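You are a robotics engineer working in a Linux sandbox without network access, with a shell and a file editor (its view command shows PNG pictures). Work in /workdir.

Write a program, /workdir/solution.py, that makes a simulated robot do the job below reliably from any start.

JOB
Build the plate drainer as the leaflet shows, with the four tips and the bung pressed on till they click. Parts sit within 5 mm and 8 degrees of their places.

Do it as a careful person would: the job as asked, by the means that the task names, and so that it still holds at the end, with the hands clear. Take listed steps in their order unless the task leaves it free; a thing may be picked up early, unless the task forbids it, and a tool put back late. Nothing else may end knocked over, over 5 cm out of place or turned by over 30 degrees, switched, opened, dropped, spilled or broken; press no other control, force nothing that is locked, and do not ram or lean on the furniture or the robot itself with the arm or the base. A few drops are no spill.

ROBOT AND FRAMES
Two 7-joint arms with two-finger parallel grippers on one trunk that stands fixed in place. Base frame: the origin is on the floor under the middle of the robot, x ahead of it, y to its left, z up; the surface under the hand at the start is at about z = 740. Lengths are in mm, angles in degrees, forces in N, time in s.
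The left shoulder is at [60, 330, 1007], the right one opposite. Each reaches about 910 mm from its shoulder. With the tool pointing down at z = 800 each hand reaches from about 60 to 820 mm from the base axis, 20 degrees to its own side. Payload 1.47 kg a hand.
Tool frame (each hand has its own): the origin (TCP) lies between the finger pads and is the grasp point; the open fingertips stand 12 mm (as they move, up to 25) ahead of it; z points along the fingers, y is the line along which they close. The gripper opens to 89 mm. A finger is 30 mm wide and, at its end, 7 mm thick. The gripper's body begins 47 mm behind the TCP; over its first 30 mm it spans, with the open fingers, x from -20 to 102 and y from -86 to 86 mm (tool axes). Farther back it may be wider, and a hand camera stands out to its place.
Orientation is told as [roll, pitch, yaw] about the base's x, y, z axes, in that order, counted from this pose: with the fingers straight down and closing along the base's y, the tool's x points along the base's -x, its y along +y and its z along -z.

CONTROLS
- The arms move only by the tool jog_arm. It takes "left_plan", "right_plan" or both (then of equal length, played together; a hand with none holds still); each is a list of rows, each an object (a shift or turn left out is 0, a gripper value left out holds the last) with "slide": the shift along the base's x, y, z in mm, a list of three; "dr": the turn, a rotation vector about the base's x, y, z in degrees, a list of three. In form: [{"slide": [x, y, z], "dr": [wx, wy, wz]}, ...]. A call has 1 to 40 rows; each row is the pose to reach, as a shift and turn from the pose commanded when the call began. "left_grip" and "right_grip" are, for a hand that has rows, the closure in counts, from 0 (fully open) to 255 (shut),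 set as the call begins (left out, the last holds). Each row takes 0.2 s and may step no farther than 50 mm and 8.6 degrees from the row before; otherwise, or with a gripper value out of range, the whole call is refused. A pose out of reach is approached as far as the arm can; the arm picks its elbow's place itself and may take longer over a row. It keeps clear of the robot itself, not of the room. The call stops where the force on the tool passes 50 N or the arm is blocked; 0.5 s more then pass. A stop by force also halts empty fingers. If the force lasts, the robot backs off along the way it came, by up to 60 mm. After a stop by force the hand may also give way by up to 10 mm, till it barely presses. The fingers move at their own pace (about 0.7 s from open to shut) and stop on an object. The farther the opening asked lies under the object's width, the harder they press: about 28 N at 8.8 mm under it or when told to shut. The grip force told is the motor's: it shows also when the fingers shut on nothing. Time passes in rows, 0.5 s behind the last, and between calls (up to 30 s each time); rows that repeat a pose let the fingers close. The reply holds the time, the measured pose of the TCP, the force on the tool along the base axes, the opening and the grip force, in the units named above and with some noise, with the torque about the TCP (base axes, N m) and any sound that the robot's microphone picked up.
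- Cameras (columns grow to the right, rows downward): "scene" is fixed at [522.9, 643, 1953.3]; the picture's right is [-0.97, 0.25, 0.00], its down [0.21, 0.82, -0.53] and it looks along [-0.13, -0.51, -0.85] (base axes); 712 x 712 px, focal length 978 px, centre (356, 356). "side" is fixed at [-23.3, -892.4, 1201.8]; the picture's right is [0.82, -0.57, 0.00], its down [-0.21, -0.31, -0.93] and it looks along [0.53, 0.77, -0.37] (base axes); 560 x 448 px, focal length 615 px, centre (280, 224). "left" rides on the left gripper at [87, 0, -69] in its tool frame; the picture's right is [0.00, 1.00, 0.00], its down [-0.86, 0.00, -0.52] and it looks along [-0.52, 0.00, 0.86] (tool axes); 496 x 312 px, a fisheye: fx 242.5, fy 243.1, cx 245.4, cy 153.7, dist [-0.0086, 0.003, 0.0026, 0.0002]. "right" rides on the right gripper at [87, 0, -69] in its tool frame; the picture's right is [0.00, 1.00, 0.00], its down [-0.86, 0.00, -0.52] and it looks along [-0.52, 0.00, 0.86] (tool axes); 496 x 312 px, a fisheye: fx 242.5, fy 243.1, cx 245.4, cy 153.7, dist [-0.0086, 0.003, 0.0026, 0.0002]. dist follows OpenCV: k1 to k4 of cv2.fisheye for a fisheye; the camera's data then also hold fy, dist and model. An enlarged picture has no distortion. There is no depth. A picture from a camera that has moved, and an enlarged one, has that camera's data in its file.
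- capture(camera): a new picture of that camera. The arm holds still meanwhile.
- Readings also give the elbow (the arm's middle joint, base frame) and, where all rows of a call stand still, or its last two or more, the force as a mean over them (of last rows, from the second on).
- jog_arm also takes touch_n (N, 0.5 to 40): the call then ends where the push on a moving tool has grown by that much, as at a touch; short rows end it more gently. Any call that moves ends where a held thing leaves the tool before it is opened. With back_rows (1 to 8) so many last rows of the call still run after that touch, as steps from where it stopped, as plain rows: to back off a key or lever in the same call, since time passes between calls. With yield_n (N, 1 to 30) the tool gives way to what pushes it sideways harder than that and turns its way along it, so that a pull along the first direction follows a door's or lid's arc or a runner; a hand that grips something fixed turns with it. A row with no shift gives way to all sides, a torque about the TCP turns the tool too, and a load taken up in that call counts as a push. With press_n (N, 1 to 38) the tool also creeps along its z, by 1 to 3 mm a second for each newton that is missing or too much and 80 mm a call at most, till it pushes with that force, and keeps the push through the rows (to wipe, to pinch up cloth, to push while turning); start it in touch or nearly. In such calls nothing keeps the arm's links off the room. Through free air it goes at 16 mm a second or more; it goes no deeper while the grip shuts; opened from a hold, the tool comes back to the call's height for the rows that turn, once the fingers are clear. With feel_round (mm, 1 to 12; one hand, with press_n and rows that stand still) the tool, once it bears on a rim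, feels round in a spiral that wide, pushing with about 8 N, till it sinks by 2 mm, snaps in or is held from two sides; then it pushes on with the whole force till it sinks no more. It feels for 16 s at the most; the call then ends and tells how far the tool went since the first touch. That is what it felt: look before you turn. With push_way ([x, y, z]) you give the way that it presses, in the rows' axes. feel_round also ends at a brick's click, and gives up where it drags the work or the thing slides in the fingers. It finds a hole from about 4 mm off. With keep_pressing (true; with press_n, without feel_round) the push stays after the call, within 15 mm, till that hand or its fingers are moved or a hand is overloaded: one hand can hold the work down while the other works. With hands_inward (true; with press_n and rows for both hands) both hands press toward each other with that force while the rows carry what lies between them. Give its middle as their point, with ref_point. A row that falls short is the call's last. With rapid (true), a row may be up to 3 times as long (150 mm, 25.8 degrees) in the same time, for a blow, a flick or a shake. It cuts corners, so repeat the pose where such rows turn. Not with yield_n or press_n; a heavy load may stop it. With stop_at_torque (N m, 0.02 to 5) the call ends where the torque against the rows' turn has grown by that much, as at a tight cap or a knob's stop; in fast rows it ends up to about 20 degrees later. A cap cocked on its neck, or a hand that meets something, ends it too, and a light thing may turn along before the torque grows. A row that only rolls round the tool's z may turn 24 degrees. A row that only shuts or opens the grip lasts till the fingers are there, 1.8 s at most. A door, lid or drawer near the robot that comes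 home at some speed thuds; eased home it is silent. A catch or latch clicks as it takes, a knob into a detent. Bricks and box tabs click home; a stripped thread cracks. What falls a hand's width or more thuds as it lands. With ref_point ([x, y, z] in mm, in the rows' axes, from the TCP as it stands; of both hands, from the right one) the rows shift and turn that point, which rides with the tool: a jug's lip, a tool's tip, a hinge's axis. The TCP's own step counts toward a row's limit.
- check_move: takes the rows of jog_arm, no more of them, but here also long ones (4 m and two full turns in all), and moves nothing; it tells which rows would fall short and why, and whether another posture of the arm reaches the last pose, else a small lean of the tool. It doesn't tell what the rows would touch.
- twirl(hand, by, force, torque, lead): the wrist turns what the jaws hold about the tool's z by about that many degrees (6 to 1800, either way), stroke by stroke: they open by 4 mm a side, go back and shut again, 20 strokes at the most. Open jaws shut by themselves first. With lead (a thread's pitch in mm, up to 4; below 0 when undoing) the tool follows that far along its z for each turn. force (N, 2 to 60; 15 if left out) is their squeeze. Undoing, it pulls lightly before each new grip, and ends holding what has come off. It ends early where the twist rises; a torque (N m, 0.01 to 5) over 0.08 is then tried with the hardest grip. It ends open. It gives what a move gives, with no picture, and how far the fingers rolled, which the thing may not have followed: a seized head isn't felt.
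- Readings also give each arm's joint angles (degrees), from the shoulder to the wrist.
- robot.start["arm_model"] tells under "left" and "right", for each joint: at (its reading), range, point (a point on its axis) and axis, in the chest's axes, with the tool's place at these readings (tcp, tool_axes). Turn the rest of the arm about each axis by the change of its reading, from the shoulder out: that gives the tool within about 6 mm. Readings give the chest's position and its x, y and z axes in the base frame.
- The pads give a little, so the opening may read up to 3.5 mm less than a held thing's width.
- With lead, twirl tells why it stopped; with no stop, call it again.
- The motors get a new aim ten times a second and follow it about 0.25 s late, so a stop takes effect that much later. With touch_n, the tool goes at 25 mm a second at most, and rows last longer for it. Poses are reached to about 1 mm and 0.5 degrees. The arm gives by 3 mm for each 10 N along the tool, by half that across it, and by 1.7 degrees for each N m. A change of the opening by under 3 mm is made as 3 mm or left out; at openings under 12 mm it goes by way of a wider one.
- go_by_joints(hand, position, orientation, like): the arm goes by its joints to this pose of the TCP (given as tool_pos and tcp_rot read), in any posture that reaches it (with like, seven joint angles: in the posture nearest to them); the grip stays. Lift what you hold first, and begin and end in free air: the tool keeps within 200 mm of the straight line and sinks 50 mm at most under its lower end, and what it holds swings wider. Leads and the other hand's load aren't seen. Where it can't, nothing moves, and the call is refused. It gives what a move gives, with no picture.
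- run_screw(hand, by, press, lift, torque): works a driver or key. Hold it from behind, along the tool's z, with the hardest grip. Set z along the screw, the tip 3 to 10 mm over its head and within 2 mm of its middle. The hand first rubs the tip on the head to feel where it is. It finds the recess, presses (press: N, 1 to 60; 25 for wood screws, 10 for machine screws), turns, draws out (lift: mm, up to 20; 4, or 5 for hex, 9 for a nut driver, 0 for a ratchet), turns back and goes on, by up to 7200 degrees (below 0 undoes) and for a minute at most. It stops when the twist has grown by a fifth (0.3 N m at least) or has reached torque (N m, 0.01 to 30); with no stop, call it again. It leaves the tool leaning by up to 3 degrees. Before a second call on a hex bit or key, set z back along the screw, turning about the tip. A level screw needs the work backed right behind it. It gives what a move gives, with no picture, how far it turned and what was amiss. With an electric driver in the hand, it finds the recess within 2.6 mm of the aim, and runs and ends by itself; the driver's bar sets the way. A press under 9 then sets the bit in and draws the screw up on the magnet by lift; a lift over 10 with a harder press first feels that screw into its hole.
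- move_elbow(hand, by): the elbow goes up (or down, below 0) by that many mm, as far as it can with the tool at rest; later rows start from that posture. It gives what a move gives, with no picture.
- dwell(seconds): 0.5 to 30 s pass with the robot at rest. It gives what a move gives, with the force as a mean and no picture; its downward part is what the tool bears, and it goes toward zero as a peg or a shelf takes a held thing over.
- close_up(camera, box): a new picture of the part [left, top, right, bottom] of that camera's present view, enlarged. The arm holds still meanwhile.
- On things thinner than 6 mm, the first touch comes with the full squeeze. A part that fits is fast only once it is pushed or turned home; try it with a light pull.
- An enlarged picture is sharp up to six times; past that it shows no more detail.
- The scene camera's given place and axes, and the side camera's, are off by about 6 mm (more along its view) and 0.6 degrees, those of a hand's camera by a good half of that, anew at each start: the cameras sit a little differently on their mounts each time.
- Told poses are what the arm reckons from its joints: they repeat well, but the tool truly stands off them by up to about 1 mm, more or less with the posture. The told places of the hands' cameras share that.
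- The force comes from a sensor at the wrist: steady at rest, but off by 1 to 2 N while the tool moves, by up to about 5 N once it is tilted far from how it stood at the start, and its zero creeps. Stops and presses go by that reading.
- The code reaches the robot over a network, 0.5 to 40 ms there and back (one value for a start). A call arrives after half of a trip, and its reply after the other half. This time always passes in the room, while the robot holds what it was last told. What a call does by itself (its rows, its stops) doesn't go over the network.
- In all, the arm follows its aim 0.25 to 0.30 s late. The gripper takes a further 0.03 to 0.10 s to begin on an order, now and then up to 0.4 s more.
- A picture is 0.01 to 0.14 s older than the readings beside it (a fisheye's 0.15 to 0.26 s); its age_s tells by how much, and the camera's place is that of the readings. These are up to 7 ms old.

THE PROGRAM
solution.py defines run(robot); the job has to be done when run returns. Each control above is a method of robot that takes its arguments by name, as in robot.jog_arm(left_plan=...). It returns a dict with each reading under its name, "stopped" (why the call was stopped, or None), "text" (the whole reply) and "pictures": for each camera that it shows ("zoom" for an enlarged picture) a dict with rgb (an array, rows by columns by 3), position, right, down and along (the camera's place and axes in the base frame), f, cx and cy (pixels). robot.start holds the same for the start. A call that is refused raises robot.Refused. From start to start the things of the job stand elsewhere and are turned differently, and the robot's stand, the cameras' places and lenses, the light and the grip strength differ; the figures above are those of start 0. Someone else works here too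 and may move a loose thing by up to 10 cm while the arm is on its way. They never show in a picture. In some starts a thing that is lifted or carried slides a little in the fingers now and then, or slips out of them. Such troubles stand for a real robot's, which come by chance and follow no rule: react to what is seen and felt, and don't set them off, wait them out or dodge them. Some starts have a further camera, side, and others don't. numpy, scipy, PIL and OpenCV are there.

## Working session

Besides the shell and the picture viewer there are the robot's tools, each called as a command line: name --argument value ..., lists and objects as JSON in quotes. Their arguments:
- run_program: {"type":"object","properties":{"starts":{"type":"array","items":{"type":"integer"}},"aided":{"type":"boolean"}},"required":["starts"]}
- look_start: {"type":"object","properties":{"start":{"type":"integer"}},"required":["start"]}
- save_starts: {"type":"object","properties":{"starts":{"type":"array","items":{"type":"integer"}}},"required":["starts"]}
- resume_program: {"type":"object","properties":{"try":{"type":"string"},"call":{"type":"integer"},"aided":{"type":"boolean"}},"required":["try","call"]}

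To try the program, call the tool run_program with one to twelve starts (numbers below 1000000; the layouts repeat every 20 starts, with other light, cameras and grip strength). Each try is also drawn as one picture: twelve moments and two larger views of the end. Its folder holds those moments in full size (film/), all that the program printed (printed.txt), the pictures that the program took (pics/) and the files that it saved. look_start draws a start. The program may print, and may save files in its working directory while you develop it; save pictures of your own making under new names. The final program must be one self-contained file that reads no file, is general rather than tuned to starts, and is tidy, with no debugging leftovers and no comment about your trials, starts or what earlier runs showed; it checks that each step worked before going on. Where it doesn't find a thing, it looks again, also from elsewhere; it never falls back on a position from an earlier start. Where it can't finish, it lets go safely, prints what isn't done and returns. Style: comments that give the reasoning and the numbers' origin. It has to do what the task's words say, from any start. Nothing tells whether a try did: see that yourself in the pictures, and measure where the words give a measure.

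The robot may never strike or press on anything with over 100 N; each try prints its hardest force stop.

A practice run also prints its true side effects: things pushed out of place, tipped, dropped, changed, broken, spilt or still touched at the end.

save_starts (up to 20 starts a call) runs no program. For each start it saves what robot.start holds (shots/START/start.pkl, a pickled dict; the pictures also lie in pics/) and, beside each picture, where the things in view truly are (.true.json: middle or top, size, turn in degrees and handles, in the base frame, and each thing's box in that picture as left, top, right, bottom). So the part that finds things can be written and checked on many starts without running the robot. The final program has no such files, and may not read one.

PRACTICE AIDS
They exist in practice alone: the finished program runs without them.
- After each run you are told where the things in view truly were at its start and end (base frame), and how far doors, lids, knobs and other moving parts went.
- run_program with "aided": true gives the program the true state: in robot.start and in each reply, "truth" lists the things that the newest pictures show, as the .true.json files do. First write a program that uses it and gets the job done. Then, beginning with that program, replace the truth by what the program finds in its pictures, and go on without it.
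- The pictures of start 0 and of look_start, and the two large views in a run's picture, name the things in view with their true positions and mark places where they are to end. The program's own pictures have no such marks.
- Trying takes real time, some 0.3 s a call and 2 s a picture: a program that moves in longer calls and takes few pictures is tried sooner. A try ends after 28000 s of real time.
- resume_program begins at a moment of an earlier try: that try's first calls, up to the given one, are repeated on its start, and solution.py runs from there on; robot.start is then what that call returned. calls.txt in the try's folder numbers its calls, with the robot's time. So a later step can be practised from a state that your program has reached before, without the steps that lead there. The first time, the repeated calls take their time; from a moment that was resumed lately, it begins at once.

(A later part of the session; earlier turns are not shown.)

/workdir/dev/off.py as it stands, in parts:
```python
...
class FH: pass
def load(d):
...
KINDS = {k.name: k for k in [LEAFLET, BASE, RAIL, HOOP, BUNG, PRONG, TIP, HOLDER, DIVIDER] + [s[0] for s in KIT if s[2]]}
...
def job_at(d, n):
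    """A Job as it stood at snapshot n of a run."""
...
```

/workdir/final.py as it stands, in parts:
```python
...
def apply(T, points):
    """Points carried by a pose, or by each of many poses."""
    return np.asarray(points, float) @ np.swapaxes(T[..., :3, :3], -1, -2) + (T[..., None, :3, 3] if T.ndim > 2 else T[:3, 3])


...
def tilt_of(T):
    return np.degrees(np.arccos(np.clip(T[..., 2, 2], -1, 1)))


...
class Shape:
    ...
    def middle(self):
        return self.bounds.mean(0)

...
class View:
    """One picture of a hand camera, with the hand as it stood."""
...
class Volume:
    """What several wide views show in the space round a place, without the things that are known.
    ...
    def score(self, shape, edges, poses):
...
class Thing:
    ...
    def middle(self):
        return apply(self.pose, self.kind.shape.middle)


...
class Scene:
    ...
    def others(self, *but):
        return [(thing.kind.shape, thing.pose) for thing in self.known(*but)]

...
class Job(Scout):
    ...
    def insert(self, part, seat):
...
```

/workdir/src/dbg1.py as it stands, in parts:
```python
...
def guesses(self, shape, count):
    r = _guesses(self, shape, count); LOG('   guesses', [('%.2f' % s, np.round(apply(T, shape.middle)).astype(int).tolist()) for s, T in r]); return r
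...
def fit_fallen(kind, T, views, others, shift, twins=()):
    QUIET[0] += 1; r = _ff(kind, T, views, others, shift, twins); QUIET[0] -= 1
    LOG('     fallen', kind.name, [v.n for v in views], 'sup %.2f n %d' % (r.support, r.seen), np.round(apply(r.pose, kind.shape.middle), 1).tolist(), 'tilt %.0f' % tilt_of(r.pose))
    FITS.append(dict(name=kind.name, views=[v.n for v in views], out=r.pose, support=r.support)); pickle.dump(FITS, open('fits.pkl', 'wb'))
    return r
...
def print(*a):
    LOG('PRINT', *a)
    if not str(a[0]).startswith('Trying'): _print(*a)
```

```bash
cd /workdir; sed -n 290,560p src/p6_job.py
```

```text
            if touched:  # the fingertips swing forward as they shut
                hand.play([hand.aim @ pose((0, 0, min(fingertip(grasp.opening) - fingertip(grasp.width), 0) - 0.2))] * 2)
            self.grab(hand, part, grasp)
        except Trouble:
            hand.move(tool(clear), step=10)
            part.lost = part.parent is None
            raise
        self.planner.failed.pop()

    def carry(self, part, goal):
        hand = part.parent
        hand.travel(goal, rows=low_way(self.scene, hand, part, goal))
        self.check_hold(part)

    def hand_over(self, plan):
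        giver, taker, part = plan.hand, plan.taker, plan.part
        self.carry(part, plan.via @ plan.grasp.tool)

        def tool(back):
            return part.pose @ plan.second.tool @ pose((0, 0, -back))

        clear = -apply(inv(plan.second.tool), part.kind.shape.edges[:, :3])[:, 2].min() + 35
        self.fly(taker, tool(130), opening=plan.second.opening)
        try:
            for play in (2.0, 0.8):
                taker.travel(tool(clear + 10 * play), step=20)
                fit = self.fit_held(part, [hand.look(part.points) for hand in self.hands], play * np.array([1, 0.5, 1, 1.5, 2, 1.5]))
                self.confirm(part, fit, 0.3)
            taker.travel(tool(clear), step=10)
            if taker.move(tool(0), step=5, touch_n=4) and norm(taker.pose[:3, 3] - tool(0)[:3, 3]) > 3:
                raise Trouble(f'the {taker.name} hand could not get round the {part.kind.name}')
            self.grab(taker, part, plan.second)
        except Trouble:
            taker.move(tool(130), step=20)
            raise
        giver.grip(plan.grasp.opening)
        giver.travel(giver.aim @ pose((0, 0, -45)), giver.aim @ pose((0, 0, -120)), step=20)
        self.park(giver)

    def let_go(self, part, back):
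        hand, grasp = part.parent, part.grasp
        hand.grip(grasp.opening)
        away = part.pose[:3, :3] @ grasp.back
        part.put(part.pose, None)
        part.grasp, part.lost = None, True
        hand.travel(pose(back * away) @ hand.aim, step=10)
        self.rise(hand)

    def set_down(self, part, where=None):
        hand = part.parent
        self.take_turn(hand)
        if where is None:
            held = replace(part.grasp, tool=inv(part.local))
            cost, where = self.planner.resting_place(hand, part, held, self.planner.free_spots(part))
            if cost == np.inf:
                raise Trouble(f'there is no room to set the {part.kind.name} down')
        T = where @ inv(part.local)
        self.carry(part, raised(T, 12))
        hand.move(raised(T, -4), step=3, touch_n=3)
        part.grasp = replace(part.grasp, back=where[2, :3])
        self.let_go(part, 30)

    # ---- putting in

    def measure_held(self, part, views, doubtful):
        """Between the pads a part can shift along the tool's x and z and swing about its y, which its
        own hand's camera tells worst. Where it may have slid, the other hand takes a look from the side."""
        along, helper = 0.05 if part.kind is HOOP else 1, self.other(part.parent)
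        firm, slid = (along, 0.5, along, 0.8, 0.8 * along, 0.1), (4, 0.5, 4, 0.8, 5, 0.1)
        fit = self.fit_held(part, views, firm)
        doubtful = doubtful or fit.support < 0.6 or self.fit_held(part, views, slid).support > fit.support + 0.2
        if doubtful and (side := self.planner.side_view(helper, part)) is not None:
            with contextlib.suppress(Trouble):
                self.fly(helper, side, opening=89)
                both = self.fit_held(part, [*views, helper.look(part.points)], slid)
                if abs(both.change).max() > 1.5:  # by less than that the two cameras may disagree
                    self.confirm(part, both, 0.5)
                    fit = self.fit_held(part, views, firm)
            self.park(helper)
        self.confirm(part, fit, 0.45)

    def measure_seat(self, hand, part, seat, doubtful):
        wide = hand.look()
        if not self.measure_on_table(self.base, [wide]):
            self.find_again(self.base)
            raise Trouble('the base had been moved')
        mouth = apply(raised(seat.pose, seat.depth - 8), part.kind.shape.edges[:, :3] * (1.3, 1.3, 0))
        close = [hand.look(np.vstack([part.points, mouth]))]
        if close[0].focal[0] < 800 and part.kind is not HOOP:
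            eye = wide.camera[:3, 3]
            close.append(hand.look(mouth[[norm(mouth - eye, axis=1).argmin()]]))
        for host in seat.hosts:
            if host is self.base:
                self.measure_on_table(host, [wide, *close])
            elif not self.measure(host, close, self.play_of(host), 0.35):
                raise Trouble(f'the {host.kind.name} is not in its place')
        self.measure_held(part, close, doubtful)
        if part.kind is HOOP:
            self.measure_leg(hand, part, seat)

    def measure_leg(self, hand, hoop, seat):
        """Hold the leg nearest to the camera half in front of its hole and see how much it covers."""
        eye = (hand.pose @ hand.mount)[:3, 3]
        side = np.sign(apply(inv(hoop.pose), eye)[0])
        rail, local = min(zip(seat.hosts, seat.locals), key=lambda pair: norm(pair[0].pose[:3, 3] - eye))
        for beyond in (0, 4, -4, 8, -8):
            hole, eye = apply(rail.pose, (local[0, 3], 0, 21.3)), (hand.pose @ hand.mount)[:3, 3]
            edge = apply(hoop.pose, (side * (44.4 + beyond), 0, 0))
            goal = hole + (eye - edge) * 10 / (eye - edge)[2]
            hand.travel(flat(*goal - edge) @ hand.pose, step=8)
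            view = hand.look([hole])
            self.measure(rail, [view], (0.4, 0.4, 0.1, 0.05, 0.05, 0.05), 0.35)
            shift = shift_over_hole(view, HOOP.shape, hoop.pose, apply(rail.pose, (local[0, 3], 0, 21.3)))
            if shift is not None:
                return hoop.put(flat(*0.95 * shift) @ hoop.pose, hand)

    @staticmethod
    def play_of(part):
        """Seated parts have half a millimetre of play; slender ones may lean in it by up to 3 degrees."""
        lean = 1.5 if part.kind in (PRONG, HOOP, TIP) else 0.3
        return 0.6, 0.6, 0.4, lean, lean, 0.6

    def lower(self, hand, T, depth, force):
        """From `depth` + 3 above `T` down to a touch; slowly where the part enters and where it lands."""
        heights = np.r_[np.arange(depth + 1.5, depth - 5, -1.5), np.arange(depth - 8, 4, -5), np.arange(3, -4.5, -1.5)]
        heights = np.minimum.accumulate(heights)
        touched = hand.play([raised(T, h) for h in heights[heights < hand.aim[2, 3] - T[2, 3]]], touch_n=force)
        return touched, hand.pose[2, 3] - T[2, 3]

    def press(self, hand, part, force):
        """Returns whether the part clicked on and has not popped off again."""
        hand.play([hand.aim] * 8, press_n=force, push_way=[0, 0, -1])
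        heard = hand.state['text']
        for _ in range(6):  # the arm is a spring of 0.3 mm/N that stays wound up after a press
            if hand.force[2] > 2.5:
                hand.play([raised(hand.aim, 0.3 * hand.force[2])] * 3)
                heard += hand.state['text']
        self.check_hold(part)
        return re.findall(r'\b(snap|click|pop)', heard)[-1:] in (['snap'], ['click'])

    def push_home(self, hand, part, T, depth, left):
        """After a first touch short of the bottom, push on a little harder for as long as that gains anything."""
        for tries in range(5):
            before, (touched, left) = left, self.lower(hand, T, depth, 6)
            self.check_hold(part)
            if not touched or left < 3 or (tries and before - left < 1):
                break
        return left

    def insert(self, part, seat):
        hand, kind = part.parent, part.kind
        turn = self.planner.best_turn(hand, part, seat.pose, replace(part.grasp, tool=inv(part.local)))[1]
        if turn is None:
            part.tries = 2
            raise Trouble(f'the {kind.name} cannot be brought to its place as it is held')

        def tool(height, nudge=(0, 0)):
            return raised(seat.pose, height) @ flat(*nudge, 0) @ turn @ inv(part.local)

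        def hover():
            """The more the hand leans, the more steeply it looks down: draw back so that the part does not hide its seat."""
            T = tool(seat.depth + 16)
            return flat(*-20 * T[:2, 2], 0) @ T

        part.fallen, part.tries = False, part.tries + 1
        self.take_turn(hand)
        self.carry(part, hover())
        for attempt, nudge in enumerate(NUDGES):
            self.measure_seat(hand, part, seat, attempt % 3 == 2)
            hand.travel(tool(seat.depth + 8, nudge), step=8)
            hand.travel(tool(seat.depth + 3, nudge), step=5)
            touched, left = self.lower(hand, tool(0, nudge), seat.depth, 3)
            self.check_hold(part)
            if kind.press:  # no harder than need be: on a rim, 20 N roll a tip round between the pads
                part.clicked = self.press(hand, part, kind.press + 2.5 * (attempt // 2))
            elif touched and left > 3:
                left = self.push_home(hand, part, tool(0, nudge), seat.depth, left)
            if part.clicked or (not kind.press and left < min(seat.depth / 2, 9)):
                break
            hand.travel(tool(seat.depth + 10), hover(), step=15)
            self.check_hold(part)
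        else:
            raise Trouble(f'the {kind.name} does not go in')
        self.let_go(part, 30)
        if part.clicked or left < 3:  # else it stays lost till a look from all sides has settled it
            seat.take(part)
            part.lost = False
            if not self.measure(part, [hand.look(part.points)], self.play_of(part), 0.3):
                self.doubt(seat)
            elif kind is HOOP:
                seat.take(part)  # it leans at the least touch

    def doubt(self, seat):
        seat.part.put(seat.part.pose, None)
        seat.part.lost, seat.part = True, None

    # ---- step by step

    def held(self):
        """The part that is in a hand, if any. One that has slipped out is lost from now on."""
        for part in self.scene.things:
            if part.grasp and part.parent.opening < part.grasp.width / 2:
                part.put(part.pose, None)
                part.grasp, part.lost = None, True
        return next((part for part in self.scene.things if part.grasp), None)

    def advance(self, seat):
        """Do the next thing that brings a part nearer to this seat."""
        held, lost = self.held(), [thing for thing in self.scene.things if thing.lost]
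        if held and (held.fallen or held.tries > 1):
            self.set_down(held)
        elif held:
            self.insert(held, seat)
        elif lost:
            self.locate(lost[0])
        elif not self.scene.loose(seat.kind):
            self.find_missing(self.survey(SURVEY))
            if not self.scene.loose(seat.kind):
                raise Trouble(f'a {seat.kind.name} was not found')
        else:
            plan = self.planner.plan(seat)
            self.pick(plan)
            if plan.taker:
                self.hand_over(plan)
            if plan.taker or plan.via is None:
                self.insert(plan.part, seat)
            else:
                self.set_down(plan.part, plan.via)

    def open_seats(self):
        return [seat for seat in itertools.chain(*self.scene.steps) if seat.part is None]

    def build(self):
        """Fill the seats in order. A part that drops takes two or three steps more, so 20 are ample for one seat."""
        steps = collections.Counter()
        while seats := self.open_seats():
            steps[seats[0]] += 1
            if steps[seats[0]] > 20:
                raise Trouble(f'the {seats[0].kind.name} could not be put in')
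            try:
                self.advance(seats[0])
            except Trouble as trouble:
                print(f'Trying again: {trouble}.')

    def withdraw(self):
        """Set down what is still held and take both hands away."""
        with contextlib.suppress(Trouble):
            if part := self.held():
                self.set_down(part)
        for hand in self.hands:
            with contextlib.suppress(Trouble):
                self.park(hand)


def run(robot):
    job = Job(robot)
    try:
        job.take_stock()
        job.build()
        print('The plate drainer is built.')
    except Trouble as trouble:
        missing = collections.Counter(seat.kind.name for seat in job.open_seats())
        print(f'Stopped: {trouble}. Not put in:', ', '.join(f'{n} x {name}' for name, n in missing.items()) or 'all parts')
    job.withdraw()
```

```bash
cd /workdir; ls runs | tail -20; cat dev/off.py; cat dev/sum.py; cat dev/sf.py; for d in runs/01[6-9]*; do echo $d $(grep -c '== locate' $d/log.txt) $(grep -c FOUND $d/log.txt) $(ls $d | grep -c '^v') $(ls $d | grep pkl | tr '\n' ' '); done
```

```text
013_start0
013_start1
013_start2
013_start3
013_start4
013_start5
014_start0
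015_start0
016_start1
016_start4
017_start1
017_start4
018_start0
018_start2
018_start5
018_start6
019_start10
019_start7
019_start8
019_start9
"""Offline harness: loads the program's sources and the saved views of a run."""
import pickle, glob, time, json, sys, os
def build(*names):
    return ''.join(open('/workdir/src/%s.py' % n).read() for n in names)
exec(compile(build('p1_geom', 'p1b_kit', 'p2_view', 'p2b_search', 'p2c_hunt', 'p3_hand', 'p4_scene', 'p5_plan', 'p6_job'), 'lib', 'exec'))
np.set_printoptions(suppress=True, precision=2, linewidth=170)
class FH: pass
def load(d):
    L = pickle.load(open(d + '/views.pkl', 'rb')); H = {}; V = []
    for n, e in enumerate(L):
        h = H.get(e['hand'])
        if h is None:
            h = H[e['hand']] = FH(); h.name = e['hand']; h.mount = e['mount']; h.grey = np.array([128., 128, 128]); h.told = e['mount']
        h.pose, h.opening = e['tool'], e['opening']
        v = View(h, dict(e['pic'], rgb=cv2.imread(d + '/v%03d.png' % n)[:, :, ::-1].copy())); v.tag = e['tag']; v.n = n; v.e = e; V.append(v)
    return H, V
def truth(st):
    T = {}
    for f in glob.glob('/workdir/shots/%d/pics/*.true.json' % (st % 20)):
        for t in json.load(open(f))['things']: T[t['name'], tuple(t['centre'])] = t
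    return list(T.values())
def draw(v, items, sc=1.5):
    im = cv2.resize(v.rgb[:, :, ::-1], None, fx=sc, fy=sc, interpolation=cv2.INTER_CUBIC)
    for k, (s, T) in enumerate(items):
        for q in Outline(v, s, T, T, []).pixels:
            cv2.circle(im, tuple((((q + .5) * sc - .5) * 16).astype(int)), 12, [(0, 0, 255), (0, 255, 0), (255, 0, 255), (0, 255, 255)][k % 4], -1, cv2.LINE_AA, 4)
    return im
def sheet(ims, cols, name='/workdir/tmp/a.png'):
    h = max(i.shape[0] for i in ims); w = max(i.shape[1] for i in ims)
    M = np.zeros((-(-len(ims) // cols) * h, cols * w, 3), np.uint8)
    for k, i in enumerate(ims): M[k // cols * h:k // cols * h + i.shape[0], k % cols * w:k % cols * w + i.shape[1]] = i
    cv2.imwrite(name, M)
RUNS = sorted(glob.glob('/workdir/runs/00[78]_start*'), key=lambda d: int(d.split('start')[1]))

KINDS = {k.name: k for k in [LEAFLET, BASE, RAIL, HOOP, BUNG, PRONG, TIP, HOLDER, DIVIDER] + [s[0] for s in KIT if s[2]]}
class Rb:
    class Refused(Exception): pass
def job_at(d, n):
    """A Job as it stood at snapshot n of a run."""
    S = pickle.load(open(d + '/snaps.pkl', 'rb'))[n]; r = Rb(); r.start = pickle.load(open('/workdir/shots/0/start.pkl', 'rb')); j = Job(r); sc = j.scene
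    for k in ('clutter', 'safe'): setattr(sc, k, np.unpackbits(S[k])[:GRID[..., 0].size].reshape(GRID.shape[:2]))
    for e in S['things']:
        t = Thing(KINDS[e['kind']], e['pose']); t.lost, t.fallen = e['lost'], e['fallen']; sc.things.append(t)
    j.base = sc.things[0]; sc.steps = leaflet_steps(j.base); seats = list(itertools.chain(*sc.steps))
    for e, t in zip(S['things'], sc.things):
        if e['seat'] is not None: seats[e['seat']].part = t
    return j, S
import sys,glob,re
for d in sorted(glob.glob('/workdir/runs/%s*'%sys.argv[1]),key=lambda d:int(d.split('start')[1])):
    out='##'+d.split('_')[-1]; last=None; tr=0
    for l in open(d+'/log.txt'):
        w=l.split(); s=None
        if not w: continue
        if w[0]=='==' and w[1]=='plan': kind=w[2]
        elif w[0]=='plan': s=' |%s/%s%s%s'%(kind[:3],w[1][0],re.search(r'world lean (\d+)',l)[1],' HO' if 'HANDOVER' in l else ' SD' if 'SETDOWN' in l else '')
        elif w[0]=='LOWER': s=' %.0f'%float(w[4])
        elif w[0]=='SLID': s=' SLID'
        elif w[0]=='DROPPED': s=' DROP'
        elif w[0]=='FOUND': s=' F'+''.join(w[2:5]).replace('.0','')+'t'+w[6]+w[7][:2]
        elif w[0]=='==' and w[1] in('set_down','find_again'): s=' '+w[1]
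        elif w[0]=='PRINT' and 'test drop' not in l: s=' !'+re.sub(r'Trying again: |the ','',l[6:].strip())[:60]+'!'
        elif w[0]=='Traceback': s=' CRASH'
        elif 'heard:' in l: s=' <%s>'%re.search(r'heard: ([a-z, ]*)',l)[1]
        if 'left the tool' in l: s=(s or '')+' SLIP'
        if s and not(s==last and s.startswith(' !')): out+=s
        last=s or last
    print(out)
"""sf.py run view... : draws the fits that used these views"""
import sys; sys.path.insert(0,'/workdir/dev')
from off import *
def show(d, ns, sc=1.5, cols=3, out='/workdir/tmp/a.png', plain=False):
    d = glob.glob('/workdir/runs/'+d)[0]
    L = pickle.load(open(d + '/views.pkl', 'rb')); F = pickle.load(open(d + '/fits.pkl', 'rb'))
    K = {k.name: k for k in [LEAFLET, BASE, RAIL, HOOP, BUNG, PRONG, TIP, HOLDER, DIVIDER] + [s[0] for s in KIT if s[2]]}
    ims = []
    for n in ns:
        e = L[n]; h = FH(); h.pose, h.opening, h.mount = e['tool'], e['opening'], e['mount']
        v = View(h, dict(e['pic'], rgb=cv2.imread(d + '/v%03d.png' % n)[:, :, ::-1].copy()))
        im = draw(v, [] if plain else [(K[f['name']].shape, f['out']) for f in F if n in f['views'] and f['name'] in K], sc)
        cv2.putText(im, '%d %s' % (n, e['tag']), (4, 14), 0, .5, (0, 255, 255), 1); ims.append(im)
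    sheet(ims, cols, out)
if __name__ == '__main__':
    a = sys.argv[1:]; plain = '-p' in a; a = [x for x in a if x != '-p']
    show(a[0], [int(x) for x in a[3:]], float(a[1]), int(a[2]), plain=plain)
runs/016_start1 0 0 6 views.pkl
runs/016_start4 0 0 6 views.pkl
runs/017_start1 1 1 44 fits.pkl snaps.pkl views.pkl
runs/017_start4 4 4 82 fits.pkl snaps.pkl views.pkl
runs/018_start0 0 0 153 fits.pkl snaps.pkl views.pkl
runs/018_start2 0 0 141 fits.pkl snaps.pkl views.pkl
runs/018_start5 1 1 203 fits.pkl snaps.pkl views.pkl
runs/018_start6 0 0 140 fits.pkl snaps.pkl views.pkl
runs/019_start10 14 7 1854 fits.pkl snaps.pkl views.pkl
runs/019_start7 15 15 437 fits.pkl snaps.pkl views.pkl
runs/019_start8 6 6 177 fits.pkl snaps.pkl views.pkl
runs/019_start9 2 2 178 fits.pkl snaps.pkl views.pkl
```

```bash
cd /workdir; python3 dev/sum.py 017; python3 dev/sum.py 018;  python3 dev/sum.py 019 | cut -c1-2500
```

```text
##start1 |rai/l0 -0 |rai/r0 -0 |hoo/l0 DROP F[605,248,741]t90fa
##start4 |rai/l0 DROP F[400,7,768]t17fa |rai/l17 0 |rai/r0 DROP F[383,51,768]t175fa |rai/r5 17 16 16 16 -0 |hoo/l0 -0 |hoo/l0 DROP F[497,95,766]t78fa |hoo/r4 HO set_down F[292,-3,740]t90fa
##start0 |rai/l0 0 |rai/l0 2 |hoo/l0 -0 |hoo/l0 -0 |hoo/l0 15 15 15 18 18 17 17 16 16 20 20 18 18 17 -2 |hoo/r0 -1 |hoo/r0 0 |hoo/r0 -0 |bun/r15 9 <snap> |pro/r0 0 |pro/r0 -0 |pro/r0 -0 |pro/r0 -0 |tip/r0 7 <snap> |tip/l0 7 <snap> |tip/l0 7 <snap> |tip/l12 7 <snap> |hol/r0 -1 |div/r0 -0 |div/r0 |div/r0 85 85 81 81 81 1
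##start2 |rai/r0 16 -0 |rai/l0 0 |hoo/r0 0 |hoo/l0 -0 |hoo/l0 -1 |hoo/l0 -1 |hoo/l0 -0 |hoo/l0 0 |bun/r15 9 <snap> |pro/r12 20 -0 |pro/r12 20 -0 |pro/r0 19 -0 |pro/r0 0 |tip/r12 8 <snap> |tip/l12 7 <snap> |tip/l24 7 <snap> |tip/r12 7 <snap> |hol/r15 -0 |div/r0 84 84 80 84 80 0 |div/r0 81 1
##start5 |rai/l0 0 |rai/l0 0 |hoo/l0 24 24 24 24 24 23 18 17 17 17 -3 |hoo/l0 -0 |hoo/l0 0 |hoo/l0 24 24 24 23 22 22 -0 |hoo/l0 16 16 -3 |hoo/l0 16 -3 |bun/r15 9 <snap> |pro/r24 1 |pro/r12 19 -1 |pro/r12 -0 |pro/r12 19 -0 |tip/l0 7 <snap> |tip/l12 7 <snap> |tip/r12 7 <snap> |tip/r24 8 0 -3 <snap> <pop> <thud> F[849,101,807]t90fa
##start6 |rai/l0 0 |rai/r0 -0 |hoo/l0 0 |hoo/l0 -0 |hoo/l0 -0 |hoo/l0 -0 |hoo/l0 0 |hoo/l0 -0 |bun/l15 8 <snap> |pro/r12 0 |pro/r0 0 |pro/r0 0 |pro/r0 0 |tip/l0 6 <snap> |tip/l0 7 <snap> |tip/r12 7 <snap> |tip/r24 9 6 <snap> |hol/r0 -0 |div/r0 1 |div/r0 1
##start7 |rai/l0 SLID SLIP SLIP !left hand did not arrive (stopped in row 5 (left hand): held! SLIP F[180,393,750]t84fa |rai/l28 HO !fingers did not shut on rail.! F[188,392,760]t100fa |rai/l30 HO !fingers did not shut on rail.! F[187,394,753]t100fa |rai/l30 HO !rail is not where it was.! F[250,-7,751]t90fa |rai/r0 HO SLIP !jog_arm was refused: row 1 steps farther than a row can; not! F[232,-5,751]t0st |rai/r0 SLID 16 0 |rai/r0 -0 |hoo/l0 -1 |hoo/l0 SLID DROP F[418,177,770]t90fa |hoo/r16 HO SLID 2 |hoo/l0 DROP F[469,162,764]t88fa |hoo/r13 HO -3 |hoo/l0 SLID DROP F[545,105,758]t94fa |hoo/r20 HO -2 |hoo/l0 15 -2 |hoo/l0 SLID DROP F[511,274,756]t87fa |hoo/l3 HO !left arm cannot take hoop in that way.! |hoo/l3 HO !left arm cannot take hoop in that way.! |hoo/l15 HO !left arm cannot take hoop in that way.! |hoo/l15 HO !left arm cannot take hoop in that way.! |hoo/r18 HO SLIP SLIP !right hand did not arrive (stopped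 in row 11 (right hand): h! SLIP F[537,225,759]t83fa |hoo/r31 HO SLID 20 -1 |bun/l0 DROP F[338,-69,751]t1st |bun/l1 !bung is not where it was.! F[294,-33,751]t0st |bun/l0 SLID 8 <snap> |pro/l0 0 |pro/l0 SLID 22 22 1 |pro/l0 SLID 25 25 25 25 25 25 19 19 -1 |pro/r0 -0 |tip/r24 8 <snap> |tip/l15 8 <snap> |tip/r32 SLID DROP F[350,297,751]t1st |tip/l15 SLID DROP F[418,355,776]t1fa |tip/l1 SLID 7 <snap> |tip/r1 SLIP SLIP !right hand did not arrive (stopped in row 17 (right hand): h! SLIP <thud, thud> F[401,-94,754]t150fa !no hand can get at tip.! !Stopped: tip could not be put in. Not put in: 1 x tip, 1 x h!
##start8 |rai/l0 SLID 1 |rai/r0 16 0 |hoo/l0 SLID DROP F[426,186,761]t90fa |hoo/l2 HO -0 |hoo/l0 SLID DROP F[521,232,758]t89fa |hoo/l0 HO !left arm cannot take hoop in that way.! |hoo/l0 HO -1 |hoo/l0 SLID DROP F[434,352,797]t0fa |hoo/l0 SLID 22 21 21 -2 |hoo/l0 -0 |hoo/l0 SLID -3 |hoo/l0 SLID -3 |bun/l15 SLID 8 <snap> |pro/l0 SLID DROP F[565,180,746]t91fa |pro/l0 SD SLID set_down F[287,18,745]t90fa |pro/r0 HO SLID SLID 23 23 23 1 |pro/l0 -0 |pro/l0 SLID 0 |pro/l0 DROP F[467,-3,762]t102fa |pro/l0 HO SLID !left hand did not arrive (out of reach).! set_down !left hand did not arrive (out of reach).! set_down !left hand did not arrive (out of reach).! set_down !left hand did not arrive (out of reach).! set_down !left hand did not arrive (out of reach).! set_down !left hand did not arrive (out of reach).! set_down !left hand did not arrive (out of reach).! set_down !left hand did not arrive (out of reach).! set_down !left hand did not arrive (out of reach).! set_down !left hand did not arrive (out of reach).! set_down !left hand did not arrive (out of reach).! set_down !left hand did not arrive (out of reach).! set_down !left hand did not arrive (out of reach).! set_down !left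 hand did not arrive (out of reach).! set_down !left hand did not arrive (out of reach).! set_down !left hand did not arrive (out of reach).! set_down !left hand did not arrive (out of reach).! set_down !left hand did not arrive (out of reach).! !Stopped: prong could not be put in. Not put in: 1 x prong, 4! set_down
##start9 |rai/l0 SLID 1 |rai/r0 SLID 17 0 |hoo/l0 SLID DROP F[408,77,760]t90fa |hoo/l15 HO -2 |hoo/l0 -1 |hoo/l0 -1 |hoo/l0 SLID 25 25 25 24 24 24 -2 |hoo/l0 1 |hoo/l0 0 |bun/l15 8 <snap> |pro/r0 SLID 5 5 5 F[543,87,803]t0se |pro/r0 -0 |pro/r0 0 |pro/r0 -0 |tip/r0 8 <snap> |tip/r12 8 <snap> |tip/r12 8 <snap> |tip/l12 7 <snap> |hol/r15 SLID 2 |div/r0 SLID 84 80 80 80 0 |div/r0 SLID 87 88 88 88 87 87 1 !The plate drainer is built.!
##start10 |rai/l0 DROP F[555,14,764]t3fa |rai/l3 17 -0 |rai/r0 -0 |hoo/l0 -0 |hoo/l0 SLID 26 25 25 2 |hoo/l0 -1 |hoo/l0 SLID 6 6 6 !hoop was not found again.! F[250,189,837]t90fa |hoo/l79 !hoop is not where it was.! !hoop was not found again.! F[708,574,784]t90fa |hoo/l17 HO !fingers met something on their way to hoop.! F[720,588,807]t88fa |hoo/l21 HO !fingers met something on their way to hoop.! F[178,-321,834]t170fa |hoo/l45 HO !fingers did not shut on hoop.! F[729,538,781]t90fa |hoo/l22 HO !hoop is not where it was.! !hoop was not found again.! F[750,578,838]t96fa |hoo/l19 HO !fingers did not shut on hoop.! !hoop was not found again.! !Stopped: hoop could not be put in. Not put in: 3 x hoop, 1 x!
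```

```bash
cd /workdir; grep -n "steps farther" runs/019_start7/log.txt | head -3; n=$(grep -n "steps farther" runs/019_start7/log.txt | head -1 | cut -d: -f1); sed -n "$((n-14)),$((n+2))p" runs/019_start7/log.txt | cut -c1-260; echo ......; n=$(grep -n "out of reach" runs/019_start8/log.txt | head -1 | cut -d: -f1); sed -n "$((n-12)),$((n+6))p" runs/019_start8/log.txt | cut -c1-330
```

```text
658:!! TROUBLE in hand_over jog_arm was refused: row 1 steps farther than a row can; nothing moved
659:PRINT Trying again: jog_arm was refused: row 1 steps farther than a row can; nothing moved.
== pick rail t=808
   l t814.1 n21 [298.3, 395.1, 1003.3] hd-16 ln0 miss [0.1, -0.4, -0.1, -0.3, -0.1, -0.2] F [0.1, 0.4, 0.3] op 88.9 st298 el1238 j7 -20  
   l t816.1 n7 [330.0, 500.3, 1029.8] hd30 ln0 miss [0.1, -0.3, 0.2, 0.2, -0.0, -0.2] F [0.3, 0.3, 0.6] op 88.9 st363 el1280 j7 7  
   r t820.0 n16 [258.6, 62.7, 908.9] hd82 ln0 miss [0.2, -0.5, 0.1, -0.1, 0.0, -0.3] F [-0.7, 0.2, -0.4] op 33.1 st393 el1301 j7 -18  
   look v172 right pick rail
     fit rail [172] sup 0.78 n 139 [-0.1, -0.2, 0.1, -0.0, 0.0, -0.5]
   r t821.7 n5 [259.4, 62.1, 818.7] hd82 ln1 miss [0.2, 0.5, -0.0, -0.2, 0.1, 0.0] F [-0.5, 0.3, -0.2] op 33.1 st366 el1288 j7 -28  
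   look v173 right pick rail
     fit rail [173] sup 0.87 n 139 [0.1, -0.6, 0.0, 0.0, -0.1, -0.2]
   r t823.0 n3 [258.5, 62.2, 799.4] hd82 ln1 miss [0.2, -0.2, 0.1, 0.2, 0.1, 0.1] F [-0.7, 0.2, -0.4] op 33.1 st363 el1282 j7 -31  
   r t825.5 n10 [259.1, 62.4, 764.9] hd82 ln1 miss [0.1, 0.3, -0.1, 0.2, 0.1, 0.1] F [-0.6, 0.4, 0.0] op 33.1 st361 el1269 j7 -36 {'touch_n': 3} 
   r t826.7 n2 [259.0, 62.5, 765.3] hd82 ln1 miss [0.1, 0.0, -0.4, -0.3, -0.2, 0.1] F [-1.8, -0.2, 1.6] op 22.0 st362 el1269 j7 -35  
== hand_over rail t=827
   r t829.4 n21 [304.7, 86.9, 799.2] hd79 ln2 miss [-187.9, 40.2, 30.3, -35.4, -31.6, -74.1] F [-1.0, 0.2, -0.3] op 0.0 st409 el1263 j7 -37  ['stopped in row 7 (right hand): the held thing left the tool; the commanded pose is now the']
!! TROUBLE in hand_over jog_arm was refused: row 1 steps farther than a row can; nothing moved
PRINT Trying again: jog_arm was refused: row 1 steps farther than a row can; nothing moved.
== locate rail t=829
......
   look v173 right hand_over prong
     fit prong [172, 173] sup 0.86 n 193 [0.6, 0.0, 2.4, 0.3, -0.5, -0.1]
   r t868.4 n2 [515.4, -175.7, 989.5] hd-20 ln52 miss [-0.1, 0.5, -0.4, 0.0, 0.1, 0.3] F [2.6, 1.6, -3.1] op 23.7 st490 el1268 j7 1  
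   look v174 left hand_over prong
   look v175 right hand_over prong
     fit prong [174, 175] sup 0.86 n 193 [-0.1, -0.1, -0.4, 0.0, -0.0, 0.0]
   r t869.6 n2 [513.0, -169.1, 984.8] hd-20 ln51 miss [0.1, -0.2, -0.1, -0.0, 0.1, 0.2] F [2.6, 1.0, -3.2] op 23.7 st485 el1269 j7 1  
   r t872.2 n10 [498.9, -139.2, 957.7] hd-20 ln52 miss [0.4, 0.4, 0.1, 0.5, -0.0, -0.1] F [2.8, 1.2, -3.4] op 23.7 st462 el1272 j7 0 {'touch_n': 4} 
   r t873.4 n2 [498.8, -139.1, 957.7] hd-20 ln52 miss [0.1, 0.2, 0.2, 0.1, -0.1, -0.1] F [2.3, 1.3, -2.9] op 9.6 st463 el1272 j7 0  
   SLID -0.3 -2.5 0.8
   l t874.6 n2 [462.1, -60.0, 911.0] hd-65 ln51 miss [-0.5, -0.8, -0.6, -0.1, -0.1, 0.1] F [1.1, 2.8, 0.5] op 20.4 st332 el1236 j7 94  
   l t877.0 n9 [422.3, 23.9, 986.7] hd-65 ln51 miss [0.1, 0.4, -0.1, 0.1, 0.1, 0.2] F [1.1, 2.7, 0.6] op 20.4 st267 el1280 j7 100  
   l t879.0 n15 [378.9, 252.3, 1006.9] hd-20 ln27 miss [-81.5, 239.0, 23.1, -12.2, 25.0, 49.2] F [0.5, 1.6, 0.3] op 20.4 st238 el1298 j7 168  ['left hand out of reach, approached as far as the arm can: row 7 (row 7: joint 3, 5 at its ']
   l t880.0 n9 [372.2, 296.3, 1010.8] hd-12 ln23 miss [-65.3, 197.5, 19.2, -10.1, 20.8, 41.4] F [0.4, 0.9, 0.2] op 20.4 st253 el1299 j7 169  ['left hand out of reach, approached as far as the arm can: row 2 (row 2: joint 3, 5 at its ']
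!! TROUBLE in hand_over the left hand did not arrive (out of reach)
PRINT Trying again: the left hand did not arrive (out of reach).
== set_down prong t=880
   l t880.8 n7 [369.7, 309.2, 1012.2] hd-9 ln21 miss [-61.0, 185.1, 17.8, -9.3, 19.3, 38.6] F [0.5, 1.1, 0.1] op 20.4 st259 el1299 j7 170  ['left hand out of reach, approached as far as the arm can: row 1 (row 1: joint 1, 3, 5 at i']
   l t881.6 n7 [366.4, 329.5, 1013.5] hd-5 ln19 miss [-53.7, 165.9, 16.5, -9.6, 17.2, 34.7] F [0.1, 0.9, 0.1] op 20.4 st266 el1300 j7 169  ['left hand out of reach, approached as far as the arm can: row 1 (row 1: joint 1, 5 at its ']
```

```bash
cd /workdir; cat > tmp/w1.py <<'EOF'
import sys; sys.path.insert(0,'/workdir/dev')
from off import *
import re
E=[]
for d in ['017_start1','017_start4','018_start5','019_start7','019_start8','019_start9','019_start10']:
    d='/workdir/runs/'+d
    S=pickle.load(open(d+'/snaps.pkl','rb')); L=pickle.load(open(d+'/views.pkl','rb')); F=pickle.load(open(d+'/fits.pkl','rb'))
    for n,s in enumerate(S):
        if s['what']!='locate': continue
        end=S[n+1]['view'] if n+1<len(S) else len(L)
        lost=[t for t in s['things'] if t['lost']][0]; kind=KINDS[lost['kind']]
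        v=s['view']; first=[]
        while v<end and L[v]['pic']['dist'] is not None and len(first)<4: first.append(v); v+=1
        close=[f for f in F if f['views'] and s['view']<=f['views'][0]<end and L[f['views'][0]]['pic']['dist'] is None and 'T' not in f]
        best=max(close,key=lambda f:f['support']) if close else None
        print(len(E),d[-11:],n,kind.name,first,end-s['view'],'was',np.round(apply(lost['pose'],kind.shape.middle)),'best',None if best is None else (np.round(apply(best['out'],kind.shape.middle)),round(best['support'],2),int(tilt_of(best['out']))), len(close))
        E.append(dict(d=d,n=n,kind=kind.name,first=first,end=end,truth=None if best is None else best['out']))
pickle.dump(E,open('/workdir/tmp/episodes.pkl','wb'))
EOF
python3 tmp/w1.py
```

```text
0 /017_start1 3 hoop [36, 37, 38, 39] 7 was [600. 205. 863.] best (array([605., 248., 741.]), np.float64(0.63), 90) 1
1 /017_start4 1 rail [24, 25, 26, 27] 7 was [430.  32. 842.] best (array([400.,   7., 768.]), np.float64(0.69), 16) 1
2 /017_start4 4 rail [39, 40, 41, 42] 7 was [383.  50. 845.] best (array([383.,  51., 768.]), np.float64(0.8), 175) 1
3 /017_start4 8 hoop [63, 64, 65, 66] 7 was [509. 107. 867.] best (array([497.,  95., 766.]), np.float64(0.73), 77) 1
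4 /017_start4 10 hoop [74, 75, 76, 77] 7 was [291.  -0. 754.] best (array([292.,  -3., 740.]), np.float64(0.68), 89) 1
5 /018_start5 17 tip [157, 158, 159, 160] 45 was [689. -66. 861.] best (array([849., 101., 807.]), np.float64(0.51), 90) 7
6 /019_start7 1 rail [24, 25, 26, 27] 84 was [272. -10. 795.] best (array([180., 393., 747.]), np.float64(0.72), 84) 18
7 /019_start7 3 rail [110, 111, 112] 6 was [178. 393. 749.] best (array([188., 392., 760.]), np.float64(0.6), 100) 2
8 /019_start7 5 rail [118, 119, 120] 4 was [185. 392. 761.] best (array([187., 394., 753.]), np.float64(0.6), 100) 1
9 /019_start7 7 rail [124, 125, 126, 127] 48 was [186. 394. 753.] best (array([250.,  -7., 750.]), np.float64(0.71), 90) 9
10 /019_start7 9 rail [174, 175, 176, 177] 7 was [291.  18. 787.] best (array([232.,  -5., 751.]), np.float64(0.91), 0) 1
11 /019_start7 14 hoop [201, 202, 203, 204] 17 was [404. 119. 894.] best (array([418., 177., 770.]), np.float64(0.84), 89) 3
12 /019_start7 17 hoop [230, 231, 232, 233] 17 was [426. 165. 867.] best (array([469., 162., 762.]), np.float64(0.79), 87) 3
13 /019_start7 20 hoop [259, 260, 261, 262] 17 was [420. 195. 868.] best (array([545., 105., 756.]), np.float64(0.71), 93) 3
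14 /019_start7 24 hoop [294, 295, 296, 297] 7 was [411. 263. 868.] best (array([511., 274., 753.]), np.float64(0.73), 86) 1
15 /019_start7 30 hoop [303, 304, 305, 306] 7 was [550. 169. 805.] best (array([537., 225., 759.]), np.float64(0.79), 82) 1
16 /019_start7 33 bung [323, 324, 325, 326] 7 was [355. -48. 848.] best (array([338., -69., 751.]), np.float64(0.66), 1) 1
17 /019_start7 35 bung [332, 333, 334, 335] 7 was [337. -69. 751.] best (array([294., -33., 751.]), np.float64(0.86), 0) 1
18 /019_start7 44 tip [387, 388, 389, 390] 7 was [441. 293. 897.] best (array([350., 297., 748.]), np.float64(0.66), 0) 1
19 /019_start7 46 tip [396, 397, 398, 399] 7 was [443. 323. 851.] best (array([418., 355., 776.]), np.float64(0.74), 1) 1
20 /019_start7 49 tip [410, 411, 412, 413] 26 was [290. 107. 790.] best (array([401., -94., 754.]), np.float64(0.72), 150) 2
21 /019_start8 3 hoop [36, 37, 38, 39] 7 was [483. 166. 893.] best (array([426., 186., 760.]), np.float64(0.74), 89) 1
22 /019_start8 6 hoop [55, 56, 57, 58] 7 was [499. 290. 893.] best (array([521., 232., 758.]), np.float64(0.67), 89) 1
23 /019_start8 10 hoop [74, 75, 76, 77] 7 was [435. 357. 893.] best (array([434., 352., 797.]), np.float64(0.75), 0) 1
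24 /019_start8 17 prong [120, 121, 122, 123] 7 was [553. 143. 883.] best (array([565., 180., 743.]), np.float64(0.68), 90) 1
25 /019_start8 19 prong [129, 130, 131, 132] 7 was [290.  20. 750.] best (array([287.,  18., 744.]), np.float64(0.82), 89) 1
26 /019_start8 24 prong [163, 164, 165, 166] 7 was [449.  -5. 885.] best (array([467.,  -3., 760.]), np.float64(0.8), 102) 1
27 /019_start9 3 hoop [36, 37, 38, 39] 7 was [434. -23. 892.] best (array([408.,  77., 760.]), np.float64(0.74), 90) 1
28 /019_start9 12 prong [104, 105, 106, 107] 7 was [542.  87. 808.] best (array([542.,  87., 803.]), np.float64(0.88), 0) 1
29 019_start10 1 rail [24, 25, 26, 27] 7 was [574.  31. 845.] best (array([555.,  14., 764.]), np.float64(0.86), 3) 1
30 019_start10 8 hoop [76, 77, 78, 79] 148 was [532.  45. 806.] best (array([ 562., -492.,  791.]), np.float64(0.33), 89) 28
31 019_start10 9 hoop [224, 225, 226, 227] 151 was [532.  45. 806.] best (array([407.,  11., 780.]), np.float64(0.38), 90) 30
32 019_start10 10 hoop [375, 376, 377, 378] 148 was [532.  45. 806.] best (array([ 672., -360.,  774.]), np.float64(0.33), 90) 28
33 019_start10 11 hoop [523, 524, 525, 526] 151 was [532.  45. 806.] best (array([ 480., -354.,  781.]), np.float64(0.33), 90) 29
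34 019_start10 12 hoop [674, 675, 676, 677] 104 was [532.  45. 806.] best (array([250., 189., 837.]), np.float64(0.46), 89) 20
35 019_start10 14 hoop [779, 780, 781, 782] 127 was [250. 189. 837.] best (array([ 678., -364.,  780.]), np.float64(0.34), 90) 23
36 019_start10 15 hoop [906, 907, 908, 909] 121 was [250. 189. 837.] best (array([708., 574., 784.]), np.float64(0.43), 89) 23
37 019_start10 17 hoop [1029, 1030, 1031, 1032] 118 was [708. 574. 784.] best (array([720., 588., 807.]), np.float64(0.42), 87) 22
38 019_start10 19 hoop [1148, 1149, 1150, 1151] 152 was [720. 588. 807.] best (array([ 178., -321.,  834.]), np.float64(0.41), 169) 30
39 019_start10 21 hoop [1301, 1302, 1303, 1304] 125 was [ 179. -321.  834.] best (array([729., 538., 781.]), np.float64(0.4), 90) 24
40 019_start10 23 hoop [1427, 1428, 1429, 1430] 148 was [729. 538. 781.] best (array([735., 534., 780.]), np.float64(0.4), 90) 28
41 019_start10 24 hoop [1575, 1576, 1577, 1578] 123 was [729. 538. 781.] best (array([750., 578., 838.]), np.float64(0.42), 95) 22
42 019_start10 26 hoop [1699, 1700, 1701, 1702] 154 was [750. 578. 838.] best (array([573., 425., 783.]), np.float64(0.36), 91) 30
```

```bash
cd /workdir; cat dev/ed.py; python3 - <<'EOF'
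import sys; sys.path.insert(0,'dev')
from ed import *
EOF
cat > tmp/w2.py <<'EOF'
import sys; sys.path.insert(0,'/workdir/dev')
from off import *
E=pickle.load(open('/workdir/tmp/episodes.pkl','rb'))
E[6]['truth']=E[9]['truth']; E[5]['truth']=E[20]['truth']=E[30]['truth']=None
def views_of(d, ns, grey):
    L=pickle.load(open(d+'/views.pkl','rb')); V=[]
    for n in ns:
        e=L[n]; h=FH(); h.pose,h.opening,h.mount,h.grey=e['tool'],e['opening'],e['mount'],grey[e['hand']]
        v=View(h,dict(e['pic'],rgb=cv2.imread(d+'/v%03d.png'%n)[:,:,::-1].copy())); v.n=n; v.tag=e['tag']; V.append(v)
    return V
def episode(k):
    e=E[k]; j,S=job_at(e['d'],e['n']); part=[t for t in j.scene.things if t.lost][0]
    return e,j,part,views_of(e['d'],e['first'],S['grey'])
ALL=[0,1,2,3,4,5,6,9,10,11,12,13,14,15,16,17,18,19,20,21,22,23,24,25,26,27,28,29,30]
def dist(kind,A,B):
    a,b=apply(A,kind.shape.edges[::4,:3]),apply(B,kind.shape.edges[:,:3])
    return norm(a[:,None]-b[None],axis=2).min(1).mean()
if __name__=='__main__':
  for k in [int(a) for a in sys.argv[1:]] or ALL:
    e,j,part,V=episode(k); kind=part.kind; t0=time.time()
    vol=Volume(V,part.middle[:2],kind,j.scene); t1=time.time(); G=vol.guesses(6); t2=time.time()
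    out=[]
    for s,T in G:
        f=fit_fallen(kind,T,V,j.scene.others(),2.5)
        out.append('%s%.2f/%.2f'%('*' if e['truth'] is not None and dist(kind,f.pose,e['truth'])<3.5 else ' ',s,f.support))
    print(k,kind.name.ljust(5),'true %.2f'%vol.score(kind.shape.edges,e['truth'][None])[0] if e['truth'] is not None else 'true  - ',' '.join(out),np.round(apply(G[0][1],kind.shape.middle)) if G else '','%.1f %.1f %.1f'%(t1-t0,t2-t1,time.time()-t2),flush=True)
EOF
```

```text
def edit(p, *pairs):
    p='/workdir/src/'+p; s=open(p).read()
    for a,b in pairs:
        assert s.count(a)==1,(a,s.count(a)); s=s.replace(a,b)
    open(p,'w').write(s)
def between(p, start, end, new):
    p='/workdir/src/'+p; s=open(p).read(); i=s.index(start); j=s.index(end,i) if end else len(s)
    open(p,'w').write(s[:i]+new+s[j:])
```

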